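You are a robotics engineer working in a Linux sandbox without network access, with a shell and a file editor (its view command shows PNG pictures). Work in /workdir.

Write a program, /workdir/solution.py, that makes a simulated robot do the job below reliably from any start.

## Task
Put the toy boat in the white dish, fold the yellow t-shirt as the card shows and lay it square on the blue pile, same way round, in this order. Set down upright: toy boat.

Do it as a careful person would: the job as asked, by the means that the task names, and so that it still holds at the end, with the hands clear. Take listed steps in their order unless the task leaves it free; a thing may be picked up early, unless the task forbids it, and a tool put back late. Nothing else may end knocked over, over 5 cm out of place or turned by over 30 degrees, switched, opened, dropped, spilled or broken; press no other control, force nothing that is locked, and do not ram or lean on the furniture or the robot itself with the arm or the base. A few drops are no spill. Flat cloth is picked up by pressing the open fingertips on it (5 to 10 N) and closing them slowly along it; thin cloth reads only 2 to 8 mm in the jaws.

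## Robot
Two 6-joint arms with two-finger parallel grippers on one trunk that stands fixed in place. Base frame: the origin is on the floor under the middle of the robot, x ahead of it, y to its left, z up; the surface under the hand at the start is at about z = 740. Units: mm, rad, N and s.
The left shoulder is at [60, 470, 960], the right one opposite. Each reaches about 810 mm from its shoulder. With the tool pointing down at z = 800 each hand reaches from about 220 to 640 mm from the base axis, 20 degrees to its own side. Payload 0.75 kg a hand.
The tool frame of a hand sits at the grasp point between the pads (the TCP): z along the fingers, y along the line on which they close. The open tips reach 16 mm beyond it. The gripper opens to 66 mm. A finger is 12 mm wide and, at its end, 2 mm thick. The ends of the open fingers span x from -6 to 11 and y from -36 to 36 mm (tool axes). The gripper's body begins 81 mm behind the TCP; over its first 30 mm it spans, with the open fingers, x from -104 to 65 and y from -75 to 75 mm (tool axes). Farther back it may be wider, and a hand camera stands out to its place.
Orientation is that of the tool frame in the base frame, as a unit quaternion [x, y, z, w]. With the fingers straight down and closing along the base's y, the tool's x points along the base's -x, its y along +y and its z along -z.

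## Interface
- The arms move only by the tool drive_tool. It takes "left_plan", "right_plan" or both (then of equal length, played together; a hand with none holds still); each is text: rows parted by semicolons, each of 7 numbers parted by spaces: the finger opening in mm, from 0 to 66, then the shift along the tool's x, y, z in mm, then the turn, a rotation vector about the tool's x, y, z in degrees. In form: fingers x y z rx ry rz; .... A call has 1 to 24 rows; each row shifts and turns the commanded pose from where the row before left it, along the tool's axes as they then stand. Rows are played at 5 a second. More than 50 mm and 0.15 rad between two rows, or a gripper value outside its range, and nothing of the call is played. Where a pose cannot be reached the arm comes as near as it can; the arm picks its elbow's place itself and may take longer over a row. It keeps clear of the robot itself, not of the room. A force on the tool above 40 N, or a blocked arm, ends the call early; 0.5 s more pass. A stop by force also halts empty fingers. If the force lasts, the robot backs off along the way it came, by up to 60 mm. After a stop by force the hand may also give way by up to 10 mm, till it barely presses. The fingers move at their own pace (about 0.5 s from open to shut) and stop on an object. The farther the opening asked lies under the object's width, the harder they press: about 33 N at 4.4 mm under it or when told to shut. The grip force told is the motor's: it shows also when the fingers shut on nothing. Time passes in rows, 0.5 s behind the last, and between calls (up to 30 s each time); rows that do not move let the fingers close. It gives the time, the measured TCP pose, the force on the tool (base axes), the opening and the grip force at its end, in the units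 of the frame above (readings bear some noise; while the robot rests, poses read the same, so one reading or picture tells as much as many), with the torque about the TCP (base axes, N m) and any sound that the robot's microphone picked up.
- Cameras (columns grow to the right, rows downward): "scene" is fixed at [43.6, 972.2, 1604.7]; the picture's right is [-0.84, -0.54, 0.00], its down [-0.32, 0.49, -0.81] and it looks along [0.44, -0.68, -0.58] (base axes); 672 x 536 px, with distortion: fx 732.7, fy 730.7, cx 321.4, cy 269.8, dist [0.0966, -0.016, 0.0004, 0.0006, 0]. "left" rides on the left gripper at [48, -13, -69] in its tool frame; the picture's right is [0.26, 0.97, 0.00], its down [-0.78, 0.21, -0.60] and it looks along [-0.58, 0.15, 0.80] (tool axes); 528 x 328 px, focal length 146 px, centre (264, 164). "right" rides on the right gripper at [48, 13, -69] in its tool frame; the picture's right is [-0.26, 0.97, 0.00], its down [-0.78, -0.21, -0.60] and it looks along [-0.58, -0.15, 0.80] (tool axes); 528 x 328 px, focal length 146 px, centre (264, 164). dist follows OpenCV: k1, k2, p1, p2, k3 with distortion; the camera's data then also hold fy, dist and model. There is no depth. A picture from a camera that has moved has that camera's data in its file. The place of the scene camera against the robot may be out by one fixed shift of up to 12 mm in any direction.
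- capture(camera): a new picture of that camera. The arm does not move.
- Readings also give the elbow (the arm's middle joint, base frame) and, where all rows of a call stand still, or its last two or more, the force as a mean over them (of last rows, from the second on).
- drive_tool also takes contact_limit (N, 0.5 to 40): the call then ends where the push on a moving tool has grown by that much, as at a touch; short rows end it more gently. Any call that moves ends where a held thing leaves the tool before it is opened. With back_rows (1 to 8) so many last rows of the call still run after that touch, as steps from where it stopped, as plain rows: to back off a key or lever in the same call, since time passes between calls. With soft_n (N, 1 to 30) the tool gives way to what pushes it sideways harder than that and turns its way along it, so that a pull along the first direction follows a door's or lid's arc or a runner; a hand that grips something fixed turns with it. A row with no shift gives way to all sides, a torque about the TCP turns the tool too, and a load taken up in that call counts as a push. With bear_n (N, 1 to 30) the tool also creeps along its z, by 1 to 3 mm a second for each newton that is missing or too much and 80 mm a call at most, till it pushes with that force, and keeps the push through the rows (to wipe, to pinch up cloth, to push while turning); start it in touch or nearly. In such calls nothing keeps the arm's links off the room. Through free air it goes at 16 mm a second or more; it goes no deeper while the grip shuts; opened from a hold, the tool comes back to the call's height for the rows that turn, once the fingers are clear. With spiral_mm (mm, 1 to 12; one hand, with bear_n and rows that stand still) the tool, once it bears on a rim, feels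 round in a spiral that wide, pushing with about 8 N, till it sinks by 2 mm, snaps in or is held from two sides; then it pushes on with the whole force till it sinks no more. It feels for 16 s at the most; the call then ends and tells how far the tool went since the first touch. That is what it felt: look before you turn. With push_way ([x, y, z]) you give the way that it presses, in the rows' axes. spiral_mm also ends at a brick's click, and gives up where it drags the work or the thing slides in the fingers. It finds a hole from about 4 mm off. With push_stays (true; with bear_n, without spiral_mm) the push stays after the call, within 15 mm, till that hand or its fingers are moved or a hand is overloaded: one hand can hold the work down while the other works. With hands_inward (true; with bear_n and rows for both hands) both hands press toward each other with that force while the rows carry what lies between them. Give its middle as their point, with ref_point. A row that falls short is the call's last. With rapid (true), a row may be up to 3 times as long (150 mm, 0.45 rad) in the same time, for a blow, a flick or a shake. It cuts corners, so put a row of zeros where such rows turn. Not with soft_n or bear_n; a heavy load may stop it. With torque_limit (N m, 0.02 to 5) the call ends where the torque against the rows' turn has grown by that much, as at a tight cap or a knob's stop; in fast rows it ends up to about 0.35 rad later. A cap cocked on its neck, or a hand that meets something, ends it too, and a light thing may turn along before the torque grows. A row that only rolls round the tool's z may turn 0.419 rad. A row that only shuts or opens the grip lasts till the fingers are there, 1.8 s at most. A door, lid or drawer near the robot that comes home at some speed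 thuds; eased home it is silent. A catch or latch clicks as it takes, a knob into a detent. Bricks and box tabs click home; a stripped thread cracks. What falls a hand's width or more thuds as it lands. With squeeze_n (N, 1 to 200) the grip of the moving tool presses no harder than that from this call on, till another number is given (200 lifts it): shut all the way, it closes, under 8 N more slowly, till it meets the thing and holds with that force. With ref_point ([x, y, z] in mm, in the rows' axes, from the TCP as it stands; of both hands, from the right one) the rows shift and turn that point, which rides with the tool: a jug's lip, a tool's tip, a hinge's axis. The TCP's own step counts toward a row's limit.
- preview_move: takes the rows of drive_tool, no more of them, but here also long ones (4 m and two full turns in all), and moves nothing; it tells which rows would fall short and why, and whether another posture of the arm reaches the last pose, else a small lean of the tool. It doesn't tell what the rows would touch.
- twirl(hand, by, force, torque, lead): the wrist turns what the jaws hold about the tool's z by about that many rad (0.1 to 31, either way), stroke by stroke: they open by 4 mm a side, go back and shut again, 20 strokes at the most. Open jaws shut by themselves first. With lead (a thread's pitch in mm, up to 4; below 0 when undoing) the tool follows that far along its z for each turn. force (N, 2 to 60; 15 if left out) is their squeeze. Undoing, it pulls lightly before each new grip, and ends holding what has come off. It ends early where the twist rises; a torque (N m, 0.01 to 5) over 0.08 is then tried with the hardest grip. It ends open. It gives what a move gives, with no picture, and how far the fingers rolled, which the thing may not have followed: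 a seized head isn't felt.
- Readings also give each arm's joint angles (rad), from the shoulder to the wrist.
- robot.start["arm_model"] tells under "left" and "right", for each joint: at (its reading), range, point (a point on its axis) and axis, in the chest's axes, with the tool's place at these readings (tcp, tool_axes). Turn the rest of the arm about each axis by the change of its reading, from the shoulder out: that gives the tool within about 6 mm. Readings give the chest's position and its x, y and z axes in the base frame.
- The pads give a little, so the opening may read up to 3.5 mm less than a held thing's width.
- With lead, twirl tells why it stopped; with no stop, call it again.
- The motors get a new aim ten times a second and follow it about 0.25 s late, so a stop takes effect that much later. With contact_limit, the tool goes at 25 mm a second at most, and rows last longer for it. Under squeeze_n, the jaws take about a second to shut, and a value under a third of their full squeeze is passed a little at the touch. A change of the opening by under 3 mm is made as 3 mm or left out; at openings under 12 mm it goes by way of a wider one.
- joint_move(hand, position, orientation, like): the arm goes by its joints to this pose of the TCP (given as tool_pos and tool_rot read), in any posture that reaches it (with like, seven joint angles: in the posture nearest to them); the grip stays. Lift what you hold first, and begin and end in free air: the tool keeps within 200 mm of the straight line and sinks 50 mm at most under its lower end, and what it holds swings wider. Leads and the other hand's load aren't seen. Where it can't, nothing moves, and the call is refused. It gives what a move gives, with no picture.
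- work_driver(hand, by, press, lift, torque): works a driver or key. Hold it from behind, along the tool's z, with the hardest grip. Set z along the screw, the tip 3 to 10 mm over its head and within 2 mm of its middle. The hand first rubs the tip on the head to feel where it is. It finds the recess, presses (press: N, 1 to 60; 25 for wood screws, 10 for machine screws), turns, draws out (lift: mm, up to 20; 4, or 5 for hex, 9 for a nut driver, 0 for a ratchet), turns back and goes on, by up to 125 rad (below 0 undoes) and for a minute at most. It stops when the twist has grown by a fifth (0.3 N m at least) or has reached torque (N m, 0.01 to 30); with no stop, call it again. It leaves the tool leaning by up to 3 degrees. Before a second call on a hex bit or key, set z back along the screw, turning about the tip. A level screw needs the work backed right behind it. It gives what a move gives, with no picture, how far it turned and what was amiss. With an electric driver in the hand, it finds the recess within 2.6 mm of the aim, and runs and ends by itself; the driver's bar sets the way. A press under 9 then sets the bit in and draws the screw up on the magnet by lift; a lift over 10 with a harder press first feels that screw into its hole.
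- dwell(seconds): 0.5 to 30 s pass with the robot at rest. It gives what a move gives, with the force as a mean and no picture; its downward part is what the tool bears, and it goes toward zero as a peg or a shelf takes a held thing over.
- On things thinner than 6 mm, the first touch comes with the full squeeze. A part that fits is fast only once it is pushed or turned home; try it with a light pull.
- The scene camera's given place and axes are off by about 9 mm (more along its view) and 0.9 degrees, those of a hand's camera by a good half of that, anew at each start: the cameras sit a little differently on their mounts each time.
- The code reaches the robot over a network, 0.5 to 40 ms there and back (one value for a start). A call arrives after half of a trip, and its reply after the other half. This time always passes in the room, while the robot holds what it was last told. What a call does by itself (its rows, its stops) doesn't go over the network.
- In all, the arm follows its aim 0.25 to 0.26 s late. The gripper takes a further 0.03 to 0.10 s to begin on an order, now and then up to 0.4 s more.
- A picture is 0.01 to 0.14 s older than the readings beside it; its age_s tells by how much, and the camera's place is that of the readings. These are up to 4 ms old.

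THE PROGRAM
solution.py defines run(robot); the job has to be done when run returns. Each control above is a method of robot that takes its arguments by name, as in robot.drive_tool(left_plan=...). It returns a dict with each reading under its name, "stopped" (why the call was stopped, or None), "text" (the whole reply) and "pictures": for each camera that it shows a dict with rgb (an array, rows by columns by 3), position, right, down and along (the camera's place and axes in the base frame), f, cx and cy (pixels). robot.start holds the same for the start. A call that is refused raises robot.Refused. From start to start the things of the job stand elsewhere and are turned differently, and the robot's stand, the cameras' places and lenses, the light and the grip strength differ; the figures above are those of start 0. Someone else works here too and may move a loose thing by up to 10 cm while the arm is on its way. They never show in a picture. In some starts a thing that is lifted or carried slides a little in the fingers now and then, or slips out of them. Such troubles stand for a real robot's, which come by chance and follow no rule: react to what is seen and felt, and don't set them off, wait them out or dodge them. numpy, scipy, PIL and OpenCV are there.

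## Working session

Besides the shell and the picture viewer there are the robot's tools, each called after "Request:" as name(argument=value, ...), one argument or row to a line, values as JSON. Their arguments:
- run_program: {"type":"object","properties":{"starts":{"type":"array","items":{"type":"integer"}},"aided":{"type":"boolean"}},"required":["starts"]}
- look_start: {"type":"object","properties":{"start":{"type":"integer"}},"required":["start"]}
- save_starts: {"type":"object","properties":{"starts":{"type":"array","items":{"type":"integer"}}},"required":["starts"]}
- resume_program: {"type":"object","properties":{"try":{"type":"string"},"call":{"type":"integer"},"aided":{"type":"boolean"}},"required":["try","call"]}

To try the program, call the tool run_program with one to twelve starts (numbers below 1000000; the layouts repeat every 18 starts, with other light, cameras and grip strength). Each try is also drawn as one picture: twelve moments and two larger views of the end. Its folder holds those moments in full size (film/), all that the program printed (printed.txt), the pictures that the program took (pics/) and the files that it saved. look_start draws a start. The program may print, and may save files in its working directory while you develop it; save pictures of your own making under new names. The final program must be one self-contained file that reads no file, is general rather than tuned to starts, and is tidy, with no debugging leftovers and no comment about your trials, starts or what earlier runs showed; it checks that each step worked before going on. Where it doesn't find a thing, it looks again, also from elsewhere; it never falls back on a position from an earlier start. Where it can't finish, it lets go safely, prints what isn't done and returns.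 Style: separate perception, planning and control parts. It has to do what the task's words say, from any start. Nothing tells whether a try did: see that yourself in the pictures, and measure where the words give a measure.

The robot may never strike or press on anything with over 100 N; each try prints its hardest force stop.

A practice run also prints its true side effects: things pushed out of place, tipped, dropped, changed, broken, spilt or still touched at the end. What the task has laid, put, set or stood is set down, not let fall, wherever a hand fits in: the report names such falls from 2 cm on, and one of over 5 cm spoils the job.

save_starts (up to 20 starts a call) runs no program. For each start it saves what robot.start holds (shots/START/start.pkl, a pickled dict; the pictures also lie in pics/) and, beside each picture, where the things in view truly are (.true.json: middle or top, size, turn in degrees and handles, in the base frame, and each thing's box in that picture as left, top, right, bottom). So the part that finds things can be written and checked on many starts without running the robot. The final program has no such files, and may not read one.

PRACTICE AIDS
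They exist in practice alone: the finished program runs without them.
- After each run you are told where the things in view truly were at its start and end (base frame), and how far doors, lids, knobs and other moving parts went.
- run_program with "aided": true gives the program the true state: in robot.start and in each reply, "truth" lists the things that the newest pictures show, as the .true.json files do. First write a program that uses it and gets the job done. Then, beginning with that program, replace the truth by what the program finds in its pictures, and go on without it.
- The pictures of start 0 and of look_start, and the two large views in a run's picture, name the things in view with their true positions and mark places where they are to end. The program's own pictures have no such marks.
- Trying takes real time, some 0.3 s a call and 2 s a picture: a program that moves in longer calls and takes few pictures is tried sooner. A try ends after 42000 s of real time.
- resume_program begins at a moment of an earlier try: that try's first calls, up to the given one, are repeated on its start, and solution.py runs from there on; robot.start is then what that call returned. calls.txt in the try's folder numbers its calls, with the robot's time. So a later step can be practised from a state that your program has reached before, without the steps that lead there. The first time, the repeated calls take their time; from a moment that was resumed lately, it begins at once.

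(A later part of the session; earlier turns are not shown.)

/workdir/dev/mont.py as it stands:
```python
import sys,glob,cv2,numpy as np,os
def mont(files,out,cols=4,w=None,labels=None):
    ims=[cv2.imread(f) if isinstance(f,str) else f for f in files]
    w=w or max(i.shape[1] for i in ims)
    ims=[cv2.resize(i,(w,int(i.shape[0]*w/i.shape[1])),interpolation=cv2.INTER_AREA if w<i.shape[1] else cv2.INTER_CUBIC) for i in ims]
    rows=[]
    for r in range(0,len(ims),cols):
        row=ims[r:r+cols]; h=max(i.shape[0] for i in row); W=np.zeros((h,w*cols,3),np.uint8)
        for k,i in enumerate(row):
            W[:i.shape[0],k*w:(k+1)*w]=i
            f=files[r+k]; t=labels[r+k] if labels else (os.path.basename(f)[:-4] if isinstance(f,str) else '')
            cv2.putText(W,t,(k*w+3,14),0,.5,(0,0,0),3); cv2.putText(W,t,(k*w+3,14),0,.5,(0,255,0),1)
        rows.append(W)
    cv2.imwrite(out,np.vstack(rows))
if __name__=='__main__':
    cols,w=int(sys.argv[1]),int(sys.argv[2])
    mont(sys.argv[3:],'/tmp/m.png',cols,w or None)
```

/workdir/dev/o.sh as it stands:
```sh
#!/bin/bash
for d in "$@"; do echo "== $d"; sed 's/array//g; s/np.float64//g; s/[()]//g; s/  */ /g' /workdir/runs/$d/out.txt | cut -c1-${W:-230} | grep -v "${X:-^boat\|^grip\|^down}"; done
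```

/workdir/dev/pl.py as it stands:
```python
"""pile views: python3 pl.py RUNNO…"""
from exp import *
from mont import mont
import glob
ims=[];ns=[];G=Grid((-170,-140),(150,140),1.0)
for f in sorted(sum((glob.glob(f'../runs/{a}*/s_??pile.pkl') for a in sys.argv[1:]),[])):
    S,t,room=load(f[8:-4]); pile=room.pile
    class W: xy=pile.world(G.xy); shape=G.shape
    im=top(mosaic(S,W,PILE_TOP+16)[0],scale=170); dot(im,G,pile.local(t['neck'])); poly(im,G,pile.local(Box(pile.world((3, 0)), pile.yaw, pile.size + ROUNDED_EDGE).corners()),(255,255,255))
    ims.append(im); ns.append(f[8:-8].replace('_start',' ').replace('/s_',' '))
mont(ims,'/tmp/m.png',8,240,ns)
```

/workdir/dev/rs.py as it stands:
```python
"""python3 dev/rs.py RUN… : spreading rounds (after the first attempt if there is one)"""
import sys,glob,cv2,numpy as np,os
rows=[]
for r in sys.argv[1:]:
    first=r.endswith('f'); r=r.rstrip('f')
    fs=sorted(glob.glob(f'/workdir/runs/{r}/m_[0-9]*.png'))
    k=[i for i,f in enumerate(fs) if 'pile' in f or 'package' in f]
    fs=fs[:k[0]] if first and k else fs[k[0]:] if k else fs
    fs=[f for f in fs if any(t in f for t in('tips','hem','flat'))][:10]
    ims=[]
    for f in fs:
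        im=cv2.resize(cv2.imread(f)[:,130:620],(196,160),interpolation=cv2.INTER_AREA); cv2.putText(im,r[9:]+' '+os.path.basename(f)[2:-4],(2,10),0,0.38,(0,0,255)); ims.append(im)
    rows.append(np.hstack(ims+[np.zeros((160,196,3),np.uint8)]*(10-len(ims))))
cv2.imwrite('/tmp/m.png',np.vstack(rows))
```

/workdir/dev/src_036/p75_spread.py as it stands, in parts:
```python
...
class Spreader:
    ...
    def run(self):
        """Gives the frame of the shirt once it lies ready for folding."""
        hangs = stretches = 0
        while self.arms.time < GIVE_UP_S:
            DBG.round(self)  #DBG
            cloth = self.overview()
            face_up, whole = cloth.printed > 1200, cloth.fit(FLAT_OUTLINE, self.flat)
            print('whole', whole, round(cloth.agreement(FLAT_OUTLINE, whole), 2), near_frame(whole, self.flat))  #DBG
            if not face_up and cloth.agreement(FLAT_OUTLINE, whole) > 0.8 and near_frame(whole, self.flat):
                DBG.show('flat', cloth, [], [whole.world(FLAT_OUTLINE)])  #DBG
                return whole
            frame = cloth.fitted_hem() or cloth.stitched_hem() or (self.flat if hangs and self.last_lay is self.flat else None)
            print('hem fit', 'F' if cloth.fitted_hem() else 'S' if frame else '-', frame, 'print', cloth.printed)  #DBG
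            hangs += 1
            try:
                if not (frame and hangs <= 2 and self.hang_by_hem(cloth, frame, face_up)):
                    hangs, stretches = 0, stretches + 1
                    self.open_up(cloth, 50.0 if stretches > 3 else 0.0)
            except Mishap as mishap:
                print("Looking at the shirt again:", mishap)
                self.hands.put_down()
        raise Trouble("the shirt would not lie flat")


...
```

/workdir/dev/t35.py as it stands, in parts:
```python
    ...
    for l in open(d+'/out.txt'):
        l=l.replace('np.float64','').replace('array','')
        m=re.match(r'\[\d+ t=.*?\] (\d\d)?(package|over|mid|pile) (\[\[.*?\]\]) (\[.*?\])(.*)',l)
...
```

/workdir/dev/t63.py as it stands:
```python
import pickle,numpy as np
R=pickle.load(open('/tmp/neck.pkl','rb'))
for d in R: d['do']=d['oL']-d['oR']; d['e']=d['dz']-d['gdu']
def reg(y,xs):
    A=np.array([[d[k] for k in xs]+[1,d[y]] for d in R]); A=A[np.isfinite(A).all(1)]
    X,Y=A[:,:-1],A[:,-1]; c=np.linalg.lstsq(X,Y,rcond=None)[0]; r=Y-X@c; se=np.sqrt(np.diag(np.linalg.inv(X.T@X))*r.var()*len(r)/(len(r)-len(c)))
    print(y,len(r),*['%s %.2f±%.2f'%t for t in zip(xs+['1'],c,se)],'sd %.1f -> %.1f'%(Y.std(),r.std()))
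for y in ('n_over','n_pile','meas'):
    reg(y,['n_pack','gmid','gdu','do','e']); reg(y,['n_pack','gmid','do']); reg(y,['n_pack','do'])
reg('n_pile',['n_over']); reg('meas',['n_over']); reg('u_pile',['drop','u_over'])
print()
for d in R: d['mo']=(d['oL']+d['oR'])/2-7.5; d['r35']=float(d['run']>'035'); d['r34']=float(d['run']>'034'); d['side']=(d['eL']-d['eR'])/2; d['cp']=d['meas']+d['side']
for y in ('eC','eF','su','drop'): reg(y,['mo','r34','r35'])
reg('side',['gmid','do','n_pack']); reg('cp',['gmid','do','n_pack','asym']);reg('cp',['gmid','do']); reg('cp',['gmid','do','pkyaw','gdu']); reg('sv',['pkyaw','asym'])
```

```bash
cd /workdir; for d in runs/036_start*; do echo -n "${d#runs/}: "; grep -E "^\[[0-9]+ t=.*\] [0-9]+(pile|tips|hem|flat) |JUDGE|TRIAL|again|Not done|STOPPED|HANDS|UNREACH" $d/out.txt | sed -E 's/.*JUDGE [0-9] ([0-9.inf]+).*/[\1]/; s/.*pile .* ([0-9]+)\.0$/\1/; s/.*[0-9]tips .*/t/; s/.*[0-9]hem .*/h/; s/.*[0-9]flat .*/F/; s/TRIAL (-?[0-9]+)[.0-9]* (.*)/(\1,\2)/; s/Folding the.*/|/; s/.*STOPPED.*(left the|force).*/STOP-\1/; s/Looking at the shirt again/LOOK/' | cut -c1-60| tr '\n' ' '; echo; done; cd dev; python3 t62.py 036; python3 t63.py | tail -5
```

```text
036_start126: Trying again: the fingers missed the boat t h F 813 (14,0) 812 [0.31] | 812 t t h F 812 812 [0.4] 
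036_start127: t h F 823 (12,-0.4) 820 [0.85] | 821 t t t t h F 818 [0.72] 
036_start128: t h F STOP-left the 814 (33,0.3) 811 [0.44] | 811 t h F 814 813 [0.66] 
036_start130: t t t h F STOP-left the 831 [inf] | 831 Trying again: the cloth slipped or the move was cut short t t t t h t t t t h Not done: the t-shirt does not lie neatly on the pile (dev r 
036_start131: Trying again: the fingers missed the boat t h F 817 (-9,0.3) 815 [0.76] | 815 t t h F 818 [0.49] 
036_start132: t h F 815 (7,0) STOP-left the 814 [0.52] | 814 Trying again: something is in the fingers' way t t t h F 817 [0.36] 
036_start133: t h F 812 (4,-0.4) 810 [inf] | 810 t t t t h t h h t h Not done: the t-shirt does not lie neatly on the pile (dev r 
036_start137: t h F 810 (30,0.3) 811 [0.3] | 811 t t h F 814 [0.31] 
036_start138: t h F 815 (3,0) 815 [0.37] | 815 t h t t h F 815 [0.56] 
036_start140: t h F 814 (-15,0.3) 814 [0.65] | 814 t STOP-left the LOOK: the cloth slipped or the move was cut short t t t t t t t h F 817 [0.88] 
036_start141: t h F 821 (13,0) 818 [0.65] | 817 t h F 817 [0.32] 
036_start142: t h F 815 (15,-0.4) 813 [0.77] | 813 t t t t h F 810 810 [0.81] 
               n_strip   asym  asymf n_pack  pkyaw   gmid    gdu     oL     oR     dz   drop u_over n_over   hmid n_pile u_pile   meas     su     sv     eL     eC     eR     eF
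036_start126      1.2    1.7   -1.8   -4.9   -0.6   -4.2   -5.8    8.4    7.6  -12.5  177.2   13.0   -3.6    1.2   10.2  119.4   10.2   -5.2   -2.9    1.8   -1.0   -4.8   -4.2
036_start126      8.4   -1.7   -2.5    6.8   -4.4  -13.7   -2.2    7.2    8.4   -0.4  168.1   17.7   16.3    0.0   17.5  107.4   16.6   -1.7  -12.5   -1.7   -7.3  -11.0    5.3
036_start127     -1.3   -1.0    0.0    3.0   -7.7  -16.8    4.2    7.8    8.1   -7.5  172.2    4.1    1.6    0.7    1.5  101.0    9.7   -4.5   -2.9    1.7  -18.7   -4.5   14.2
036_start127      3.3   -4.7   -2.5    5.1   -4.4  -15.4    4.2    6.7    7.0   -5.4  181.1   12.4   10.8    1.1   18.5  116.2   -5.0   -1.7  -18.0   -3.3   -6.4  -15.0    4.3
036_start128     25.3   -0.3   -3.0   21.3   -1.8   -8.5   -2.3    7.4    8.4  -12.4  190.1   20.6   28.8    0.1   37.0  118.6   26.4    2.5   -6.3    4.1   -1.4  -10.4    4.0
036_start128      7.2   -2.3   -1.5    6.1   -2.4  -11.1    3.1    6.5    7.8   -0.4  187.6   13.5   25.7    0.6   47.4  120.7   24.0  -10.5   -5.5    8.8    2.5  -14.8  -13.6
036_start130     12.3   -4.5   -4.8    1.3   -0.0  -10.2  -10.0    7.3    8.6  -10.5  167.0   14.6    4.1   -0.2  -40.7   87.4    nan   -9.2   13.1   -1.9  -16.9   14.9    7.7
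036_start131     -6.8    2.2   -0.2   -3.7   -9.6  -23.8   14.8    7.6    7.3   -1.4  173.1   -3.1   -0.1    0.5    1.0  105.2  -10.5   -8.3   -1.5   -1.2   -6.0   -0.3   -2.4
036_start131      0.1   -4.3   -5.0   -6.4   -0.9  -10.1   -0.1    6.9    8.2    0.1  182.8    7.9   -0.6    1.2   -1.0  114.1   -4.9    5.4    9.2   -1.2    1.8   10.4    3.5
036_start132      9.5    3.7   -0.8    1.3   -2.6   -3.4   -5.2    7.6    7.9  -13.9  181.6   -7.3    5.8    1.5    5.8   99.6    3.4    4.0   -1.4    7.2   -6.5   -8.8   10.4
036_start132     -7.2   -2.0   -1.8  -13.1   -0.5   -6.4   -6.1    6.3    7.9   -4.7  179.2   14.1  -16.8   -0.1  -15.6  116.7    0.1   -3.3    4.9    0.9    5.6    4.0   -8.9
036_start133      7.1    0.3   -1.2    6.6   -6.7  -17.3    5.7    7.6    6.4  -11.3  168.1   10.9  -14.3   -1.0   -4.2  107.8    9.0   -9.3    3.6    0.2   -7.5    3.2   -2.0
036_start137      0.1   -6.8   -2.5   -2.6    1.7   -7.9   -6.0    7.4    8.5   -4.9  182.0    9.8    8.9    1.6   26.1  121.0   23.8   -1.7    9.3    7.0   -3.2    2.1    1.3
036_start137     -6.5    1.2   -0.5  -11.8    0.1    0.5   -8.5    7.4    7.8   -5.8  184.2   19.1  -17.7    1.2   -7.5  126.4   -8.0    5.7   -6.0   -2.9    6.2   -3.2   -0.5
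036_start138    -11.7    1.5    0.5  -11.4   -3.9  -10.6    1.3    7.0    7.8    3.6  180.8   10.4    2.3    0.6    5.7  117.6    0.7   -4.6    8.7    1.5   -1.7    6.8   -3.2
036_start138      2.6    2.3    0.0   -2.9    0.1   -2.6   -6.2    7.0    8.4   -1.2  180.6   26.6   -0.8    0.7   -8.8  121.7  -15.0    3.4    9.3   -2.4    4.2   11.5   -1.0
036_start140      3.5   -0.2    1.8   -5.8    1.9   -2.1  -11.6    8.0    7.1  -15.3  177.6   19.3  -15.4    1.7   -4.9  124.3   -2.3   -5.7  -20.0  -15.2   -1.5   -5.7   -5.1
036_start140      2.7   -1.8   -1.5  -10.3    4.2    6.1  -24.7    7.6    8.0  -18.5  184.2   22.9  -15.2    0.7   -5.9  126.9   -0.7   -3.1  -22.0  -14.3    0.7   -8.2   -4.3
036_start141     -3.8    5.7    0.5   -3.5   -5.7   -9.3    5.2    6.8    7.4    4.4  192.3    3.6    4.3   -1.4    4.5  113.8    3.0    7.6   -3.3    2.8   -1.6   -6.5    8.8
036_start141     -8.1    3.5   -1.5  -10.3   -5.8  -15.2    9.1    7.1    8.4    3.0  174.9    9.7   -4.6   -1.0   -3.7  104.9   -7.2   -4.1    2.3    2.3   -5.0   -0.3    0.6
036_start142     11.4   -6.3    0.0    8.0    0.8   -7.5   -2.6    7.6    7.2   -9.8  173.0   19.9    8.5    0.3   12.0  107.1   14.8   -1.3  -16.8   -6.5   -6.3  -10.4    5.0
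036_start142     10.9   -0.7   -3.8    3.2    0.9   -2.8  -11.9    7.2    7.6   -9.5  182.2   22.4   -7.0    2.4  -18.5  121.2  -10.0   -7.4  -10.4  -13.5   -0.6    1.7   -8.5
mean              2.7   -0.7   -1.5   -1.1   -2.1   -8.7   -2.5    7.3    7.8   -6.1  179.1   12.8    1.0    0.6    3.5  113.6    3.7   -2.4   -3.1   -1.2   -3.2   -2.2    0.5
sd                8.3    3.2    1.7    8.2    3.4    6.6    8.3    0.5    0.6    6.4    6.7    8.2   12.5    0.9   18.5    9.7   11.9    5.1   10.1    6.3    6.1    8.2    6.6
meas 21 n_pack 0.87±0.27 do -1.66±2.81 1 3.97±2.60 sd 11.9 -> 9.4
n_pile 22 n_over 1.07±0.23 1 2.44±2.86 sd 18.5 -> 12.7
meas 21 n_over 0.60±0.16 1 3.23±2.08 sd 11.9 -> 9.0
u_pile 22 drop 0.88±0.20 u_over 0.57±0.16 1 -50.90±35.37 sd 9.7 -> 5.8
Traceback (most recent call last):
  File "/workdir/dev/t63.py", line 13, in <module>
    for y in ('eC','eF','su','drop'): reg(y,['mo','r34','r35'])
                                      ~~~^^^^^^^^^^^^^^^^^^^^^^
  File "/workdir/dev/t63.py", line 6, in reg
    X,Y=A[:,:-1],A[:,-1]; c=np.linalg.lstsq(X,Y,rcond=None)[0]; r=Y-X@c; se=np.sqrt(np.diag(np.linalg.inv(X.T@X))*r.var()*len(r)/(len(r)-len(c)))
                                                                                            ~~~~~~~~~~~~~^^^^^^^
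numpy.linalg.LinAlgError: Singular matrix
```

```bash
cd /workdir/dev; python3 pl.py 036
```

```text
(no output)
```

View /tmp/m.png

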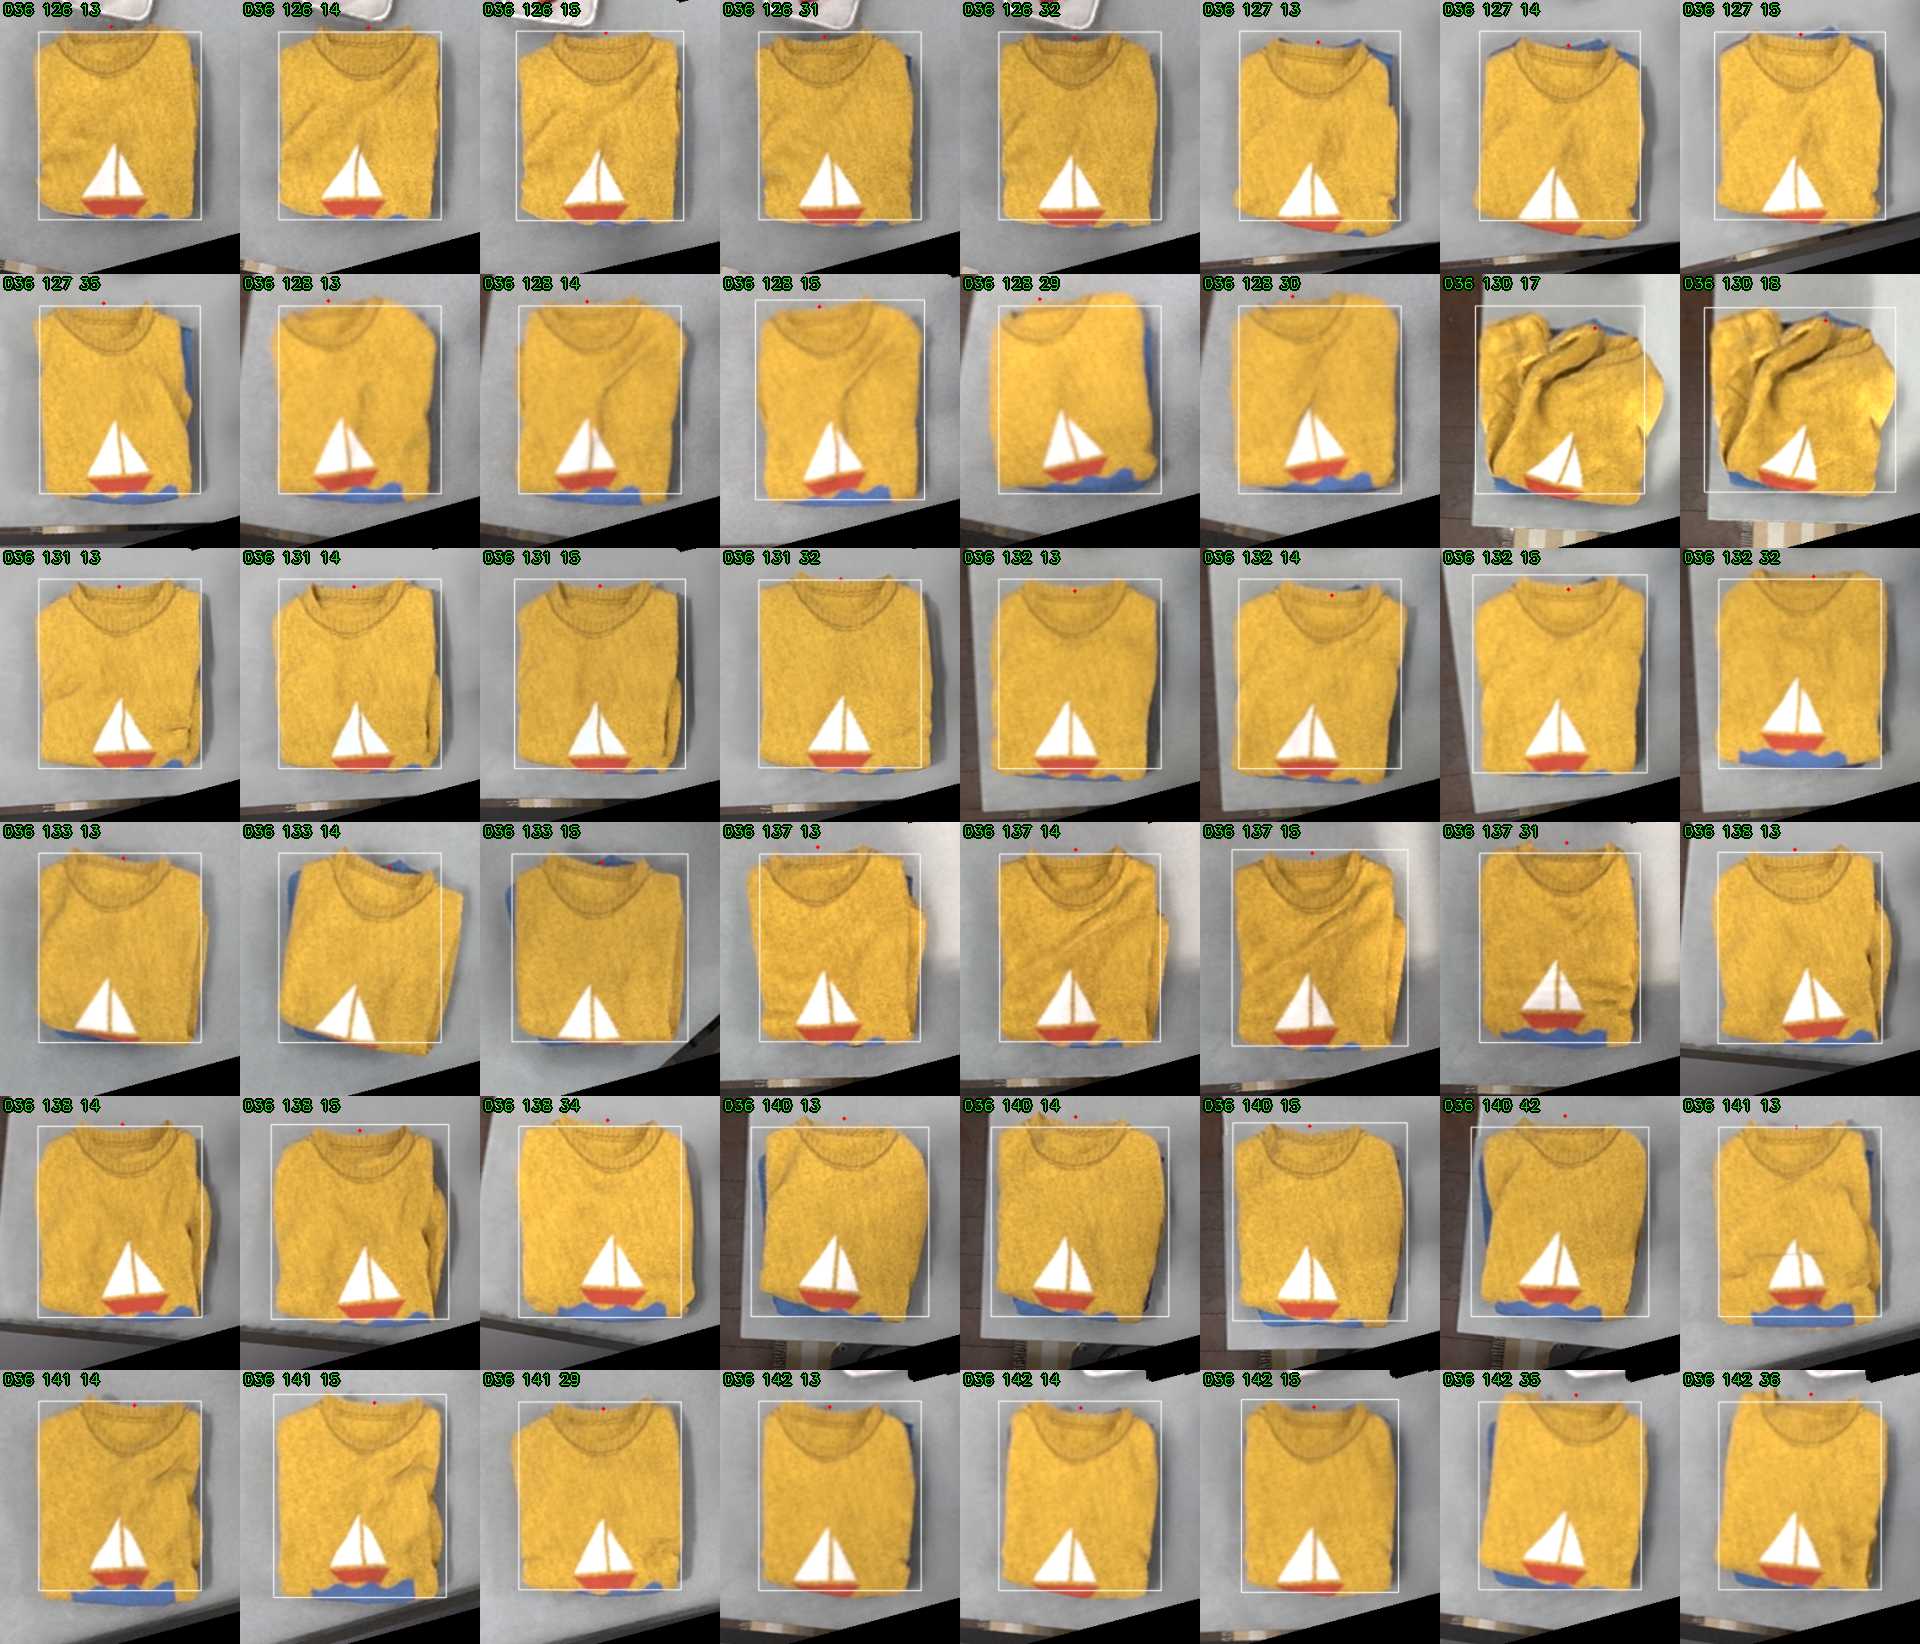

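```bash
cd /workdir; for s in 128 130 132; do W=230 dev/o.sh 036_start$s | grep -B7 -A4 "STOPPED" | head -30; echo; done; for s in 126 131; do X=zzz W=200 dev/o.sh 036_start$s | grep -B4 -A4 "missed the boat"; done; W=200 dev/o.sh 036_start132 | grep -B5 -A2 "fingers' way";  W=200 dev/o.sh 036_start130 | grep -B5 -A2 "Trying again"
```

```text
[114 t=127.8 r=736] hem [[157.0, -206.0, 1178.0], [302.0, -475.0, 1185.0], [312.0, -501.0, 862.0], [127.0, -162.0, 862.0]] [261.0, -361.0, 798.0] [ 162.9 -211.5 1187.5] [ 297.2 -464.5 1193.2] [1.9, 2.8]
whole Framecentre=[ 253.5, -365.3], yaw=0.5579424777982491 0.97 True
[126 t=141.8 r=823] 05flat [[542.0, -19.0, 742.0], [684.0, -273.0, 742.0], [420.0, -427.0, 741.0], [211.0, -112.0, 749.0]] [261.0, -356.0, 742.0] 768.0
dish Boxcentre=[631.2, 127.5], yaw=1.2566370614359172, size=[121., 96.] [628.0, 132.0, 751.0]
frame [ 253.1 -366.1] 31.9 0.96 40:127/138 80:203/176 120:239/177 160:214/169 200:155/149 240:123/150 280:157/151 320:157/152 360:154/147 400:151/146
[134 t=149.9 r=831] 06fold [[542.0, -19.0, 742.0], [684.0, -273.0, 742.0], [420.0, -427.0, 741.0], [211.0, -112.0, 749.0]] [261.0, -356.0, 742.0] 768.0
strip Framecentre=[ 253.1, -366.1], yaw=0.5567945879371399 [ 50. 105.] 0 -4
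[139 t=157.6 r=880] STOPPED stopped in row 4 right hand: the held thing left the tool; the commanded pose is now the measured one
 shut 1.6 'right', 6.8, 3.3, [ 230.9, -111.8, 740. ], [1.6, 2.3, 7.9], -178, 28 'left', 2.2, 32.4, [523.8, -30.9, 740. ], [ 1.2, -5.3, 8. ], -28, 34 
turn in {'right': [109.6, 231.1], 'left': [411.2, 134.1]} {'right': [107.6, 6.3], [-0., 0.], 'left': [409.2, 30.8], [-0., -0.]}
frame [ 235.6 -239.3] 30.3 0.85 40:73/154 80:73/210 120:74/213 160:70/193 200:71/155 240:75/157 280:80/159 320:77/158 360:74/154 400:73/155
[151 t=175.9 r=1043] 07fold [[591.0, 2.0, 748.0], [663.0, -174.0, 746.0], [434.0, -369.0, 742.0], [310.0, -194.0, 765.0]] [243.0, -229.0, 742.0] 778.0

[159 t=180.6 r=1297] hem [[116.0, -221.0, 1177.0], [272.0, -462.0, 1192.0], [258.0, -521.0, 949.0], [152.0, -193.0, 847.0]] [210.0, -387.0, 789.0] [ 120.8 -221.6 1182. ] [ 268.1 -467.8 1193.4] [2.6, 2.4]
whole Framecentre=[ 219.8, -370.8], yaw=0.6209826475714949 0.86 True
[171 t=195.3 r=1385] 09flat [[474.0, 11.0, 742.0], [638.0, -244.0, 746.0], [456.0, -427.0, 759.0], [200.0, -197.0, 741.0]] [231.0, -356.0, 742.0] 774.0
dish Boxcentre=[ 673.8, -100. ], yaw=1.2566370614359172, size=[121., 96.] [672.0, -99.0, 751.0]
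frame [ 220.4 -372.8] 35.9 0.84 40:84/110 80:180/148 120:179/200 160:173/187 200:154/151 240:155/153 280:156/155 320:156/156 360:155/154 400:159/150
[179 t=203.9 r=1394] 10fold [[474.0, 11.0, 742.0], [638.0, -244.0, 746.0], [456.0, -427.0, 759.0], [200.0, -197.0, 741.0]] [231.0, -356.0, 742.0] 774.0
strip Framecentre=[ 220.4, -372.8], yaw=0.6261241719708786 [ 60. 100.] -4 -42
[184 t=211.2 r=1439] STOPPED stopped in row 4 right hand: the held thing left the tool; the commanded pose is now the measured one
 shut 1.6 'right', 4.4, 12.0, [ 230.8, -165.1, 740. ], [-0.7, 0.5, 5.8], -9, 28 'left', 2.2, 27.8, [470. , -8.7, 740. ], [ 1.8, -3.7, 4.3], -9, 17 
turn in {'right': [125.3, 167.1], 'left': [418.8, 145.6]} {'right': [123.3, 34.4], [0., 0.], 'left': [416.8, 25.2], [0., 0.]}
frame [ 205.8 -237.5] 30.8 0.79 40:65/120 80:66/161 120:66/209 160:58/195 200:62/156 240:67/156 280:71/157 320:74/159 360:76/156 400:66/142
[196 t=228.2 r=1587] 11fold [[556.0, -4.0, 752.0], [615.0, -155.0, 750.0], [437.0, -319.0, 760.0], [281.0, -116.0, 770.0]] [216.0, -233.0, 742.0] 785.0

 lay [ 2.7 8.3 -2.5] [-5.1 -1.5 4.5]
 lay [6.9 7.6 2.6] [-1.9 -0.6 5.3]
laid [ 1.3, 1.5, -1. ], 7.5 [-3.9, -3.6, -3.8], 7.6
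[249 t=326.3 r=2691] 13pile [[414.0, 241.0, 787.0], [388.0, 170.0, 784.0], [354.0, 217.0, 792.0], [360.0, 197.0, 799.0]] [453.0, 205.0, 783.0] 815.0
 size [ 4. -1.4] edges [ 7.2 -6.5 -8.8 10.4] sides -16.506622 8.256826 neck [96.1 3.4] [16.1 41.6 22. 23.5 0. ]
TRIAL 7.982067400324541 0
 shut 1.3 'left', 0.0, 4.7, [406.9, 147.6, 786. ], [-0. , -1.4, -1.4], -93, 0 
[264 t=344.5 r=2911] STOPPED stopped in row 4 left hand: the held thing left the tool; the commanded pose is now the measured one
 shut 1.9 'left', 16.2, 0.0, [395.9, 148.2, 786. ], [-0.4, -3.8, -0.7], -64, 0 FIRM
[284 t=379.5 r=3209] 14pile [[414.0, 242.0, 787.0], [382.0, 170.0, 783.0], [354.0, 216.0, 792.0], [358.0, 197.0, 800.0]] [447.0, 186.0, 783.0] 814.0
 size [4.8 2.5] edges [ 4.6 -8.8 -2.6 13. ] sides -14.595946 4.308161 neck [97.7 -5.6] [19.3 52. 48. 22.5 52.2]
[284 t=379.5 r=3210] JUDGE 1 0.52 its collar doesn't show in the middle

[32 t=21.8 r=41] surveyed Boxcentre=[347.4, 270.4], yaw=0.27365932630538337, size=[217.9, 181.3] {'name': 'folded blue t-shirt', 'centre': [356.0, 272.0, 771.0], 'size': [189.0, 229.0, 21.0], 'yaw': -
dish Boxcentre=[560., 220.], yaw=1.53588974175501, size=[121., 96.] [562.0, 216.0, 751.0]
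boat UprightBoatcentre=[544.1, -6.9], yaw=-2.652900463031381, size=[59.5, 27. ] [544.0, -12.0, 757.0]
grip 0.0 [-3.6 0.9 0.2]
Trying again: the fingers missed the boat
dish Boxcentre=[558.8, 220. ], yaw=1.53588974175501, size=[121., 96.] [562.0, 216.0, 751.0]
boat UprightBoatcentre=[530.2, 48.2], yaw=-2.722713633111154, size=[59.5, 27. ] [531.0, 46.0, 757.0]
grip 27.2 [-0.8 -0. 2.1]
rim 14 [149. 156. 165. 171.]
[32 t=22.1 r=40] surveyed Boxcentre=[338.8, 307.4], yaw=0.0, size=[214.5, 184.5] {'name': 'folded blue t-shirt', 'centre': [342.0, 315.0, 771.0], 'size': [189.0, 229.0, 21.0], 'yaw': -92.0, 'tilt': 0,
dish Boxcentre=[652.5, 171.2], yaw=0.9773843811168246, size=[121., 96.] [651.0, 177.0, 751.0]
boat UprightBoatcentre=[ 418.9, -202.8], yaw=-2.234021442552742, size=[59.5, 27. ] [421.0, -201.0, 757.0]
grip 0.0 [3.5 1. 4.5]
Trying again: the fingers missed the boat
dish Boxcentre=[652.5, 171.2], yaw=0.9773843811168246, size=[121., 96.] [651.0, 177.0, 751.0]
boat UprightBoatcentre=[ 356.4, -254.7], yaw=-2.234021442552742, size=[59.5, 27. ] [359.0, -254.0, 757.0]
grip 27.1 [ 0. -0.8 -1.2]
down 27.1 [0.1 2.7 4.8] [-3. -6.6 2.4]
best_frame [ 242. -330.] 31.0 26.006452026514285
best_frame [ 242. -312.] 34.0 28.43694326442124
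best_frame [ 630. -110.] 14.999999999999998 51.6024240418665
 shut 1.5 'left', 0.0, 26.1, [429.3, 267. , 786. ], [-0.9, -0.6, -0.2], 83, 0 'right', 4.0, 33.2, [420.9, 115.7, 786. ], [-2.3, 6.3, 3. ], 68, 31 
TEXT ['left'] ['left hand out of reach, approached as far as the arm can: row 6 row 6: joint 6 at its end 1 is at the shoulder; short by 1.0 mm and 0.122 rad']
Trying again: something is in the fingers' way
 shut 1.5 'left', 6.1, 2.8, [382., 182., 782.], [-2.2, -0.6, 8.4], -97, 0 
pile Boxcentre=[353.3, 205. ], yaw=-0.05409966362400817, size=[217.3, 178.6] [350.0, 206.0, 771.0] -94.0
best_frame [ 212. -366.] 34.0 -12.20188502282741
best_frame [ 212. -366.] 34.0 -4.384221471508503
best_frame [ 200. -342.] 31.0 -1.2539029735142653
best_frame [ 590. -170.] 10.0 23.19188502084081
 shut 2.0 'left', 3.5, 32.3, [639. , 143.1, 786. ], [4.9, 1.2, 2.2], 1, 28 'right', 1.5, 0.2, [514.7, 36.1, 786. ], [ 1.7, 3.9, -8.9], 61, 38 
Trying again: the cloth slipped or the move was cut short
pile Boxcentre=[547.3, 145. ], yaw=-0.7409036880201156, size=[213.7, 188.6] [552.0, 147.0, 771.0] -131.0
best_frame [ 230. -348.] 40.0 -9.962168190608319
```

```bash
cd /workdir; python3 dev/rs.py 036_start130f 036_start130 036_start133 036_start140 036_start127 036_start138 036_start142;  python3 -c "
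import cv2; im=cv2.imread('/tmp/m.png'); print(im.shape)"; grep -h "  size" runs/036*/out.txt | sed 's/np.float64//g' | awk '{print}' | sed -E 's/([0-9]\.[0-9])[0-9]+/\1/g; s/  +/ /g'
```

```text
(1120, 1960, 3)
 size [-5.2 -2.9] edges [ 1.8 -1. -4.8 -4.2] sides -9.8 2.5 neck [97.5 10.2] [20.6 23.8 7.4 19.9 45.5]
 size [-3. -4.4] edges [-1.6 1.1 -2.9 -4.2] sides -8.6 -0.7 neck [96.8 -1.9] [17.5 20.8 17.4 30.7 18.4]
 size [ -1.7 -12.5] edges [ -1.7 -7.3 -11. 5.3] sides -15.7 1.8 neck [83.7 16.6] [50.1 43.8 25.7 14. 80.3]
 size [ -2.3 -10. ] edges [-2.8 -8.1 -7.3 5.8] sides -11.1 -0.5 neck [101.1 4.5] [40.1 32.2 2.4 13.7 19.5]
 size [-4.5 -2.9] edges [ 1.7 -18.7 -4.5 14.2] sides -16.4 0.1 neck [80.5 9.7] [18. 74.7 0.9 24. 38.3]
 size [-5.8 -0.6] edges [ -1.8 -21.3 0.8 15. ] sides -8.6 2.8 neck [86.3 -2.5] [23.2 85.2 41.4 18. 33. ]
 size [ -1.7 -18. ] edges [ -3.3 -6.4 -15. 4.3] sides -24.1 0.0 neck [93.6 -5. ] [71.8 60.2 40.8 24.6 4.3]
 size [ 2.5 -6.3] edges [ 4.1 -1.4 -10.4 4. ] sides -15.9 5.7 neck [92.1 26.4] [ 25.2 41.7 0.7 26.2 105.4]
 size [ 5.4 -2.4] edges [ 1.5 0. -4.3 4.8] sides -11.7 3.4 neck [96.1 11.9] [21.6 28.2 43.9 34.8 20.6]
 size [-10.5 -5.5] edges [ 8.8 2.5 -14.8 -13.6] sides -23.7 7.9 neck [91.4 24. ] [ 41.9 59.4 47.3 24. 123.3]
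 size [-6.8 -0.8] edges [ 5. 3.8 -5.9 -10.5] sides -9.6 5.8 neck [95.6 16.9] [27.1 42.1 3.2 16.6 65.8]
 size [-9.2 13.1] edges [ -1.9 -16.9 14.9 7.7] sides -14.6 19.9 neck False [52.3 79.6 13.9 35. inf]
 size [-8.3 -1.5] edges [-1.2 -6. -0.3 -2.4] sides -7.1 1.5 neck [ 80.5 -10.5] [33.4 23.9 11.2 22.9 36.3]
 size [-5.5 -1.5] edges [ 1.5 -8.8 -3.3 3. ] sides -9.7 5.3 neck [82.6 14.2] [21.8 35.2 35.8 10.3 75.5]
 size [5.4 9.2] edges [-1.2 1.8 10.4 3.5] sides -5.4 12.1 neck [92.2 -4.9] [36.8 48.7 12.1 8.7 12.4]
 size [ 4. -1.4] edges [ 7.2 -6.5 -8.8 10.4] sides -16.5 8.2 neck [96.1 3.4] [16.1 41.6 22. 23.5 0. ]
 size [4.8 2.5] edges [ 4.6 -8.8 -2.6 13. ] sides -14.5 4.3 neck [97.7 -5.6] [19.3 52. 48. 22.5 52.2]
 size [-3.3 4.9] edges [ 0.9 5.6 4. -8.9] sides -3.9 5.9 neck [97.2 0.1] [19.6 35.7 5.3 10. 2.8]
 size [-9.3 3.6] edges [ 0.2 -7.5 3.2 -2. ] sides -4.9 5.4 neck [76.7 9. ] [37.3 30. 25.3 35.7 23.5]
 size [-9. 2.5] edges [-13.7 -12.9 12.9 0.2] sides -22.2 20.8 neck [84.3 3.8] [ 36.1 83.5 117. 34.7 inf]
 size [-1.7 9.3] edges [ 7. -3.2 2.1 1.3] sides -8.5 10.5 neck [93.3 23.8] [ 37.2 42.3 27.2 20.4 111.4]
 size [6. 4.8] edges [0.3 2.4 4.5 3.5] sides -6.0 7.5 neck [96.2 6.9] [23.9 30. 3.1 21.8 29.5]
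 size [ 5.7 -6. ] edges [-2.9 6.2 -3.2 -0.5] sides -8.1 -0.3 neck [93.1 -8. ] [24. 24.7 15.7 30.5 22.7]
 size [-4.6 8.7] edges [ 1.5 -1.7 6.8 -3.2] sides -9.1 9.3 neck [92.3 0.7] [34.6 37.4 35.7 18.1 23.9]
 size [-3.1 6.2] edges [ 0.3 -0.8 5.9 -2.4] sides -6.1 9.3 neck [88.2 0.4] [24.9 37.4 13. 23.7 9. ]
 size [3.4 9.3] edges [-2.4 4.2 11.5 -1. ] sides -6.8 13.9 neck [ 94.9 -15. ] [37.4 55.6 29.5 33.4 42.2]
 size [ -5.7 -20. ] edges [-15.2 -1.5 -5.7 -5.1] sides -20.3 -0.8 neck [90. -2.3] [80.1 60.8 59.3 26.7 43.4]
 size [ 4.4 -16.4] edges [-8.2 7.1 -8.4 -2.9] sides -20.8 -5.1 neck [91.4 8.7] [65.4 50.1 32.2 30.4 16. ]
 size [ -3.1 -22. ] edges [-14.3 0.7 -8.2 -4.3] sides -25.6 -3.2 neck [96.7 -0.7] [88.2 61.6 46.2 21.2 31.5]
 size [ 7.6 -3.3] edges [ 2.8 -1.6 -6.5 8.8] sides -15.8 3.5 neck [98.2 3. ] [30.5 38. 36.7 23.8 34.8]
 size [14.2 0.1] edges [ 0.2 -2. -0.1 16.2] sides -8.8 1.1 neck [90.9 -6.6] [56.8 64.7 0.5 9.4 26. ]
 size [-4.1 2.3] edges [ 2.3 -5. -0.3 0.6] sides -3.4 6.5 neck [94.3 -7.2] [16.5 26.1 32.4 18.7 9.3]
 size [ -1.3 -16.8] edges [ -6.5 -6.3 -10.4 5. ] sides -15.4 -5.7 neck [92. 14.8] [67.3 41.6 6.7 24.6 55.2]
 size [ -0.1 -19.1] edges [-10.3 -6.4 -9.2 5.8] sides -13.8 -4.3 neck [80. 10.8] [76.5 41.2 38.7 12.8 23.5]
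 size [ -7.4 -10.4] edges [-13.5 -0.6 1.7 -8.5] sides -20.7 6.0 neck [ 89. -10.] [41.6 54.1 78.7 30.8 84.3]
 size [-2.2 -6.6] edges [-8.4 4.6 0.2 -8.6] sides -14.7 5.4 neck [95.5 7.6] [26.6 35.5 81.3 26.9 19.3]
```

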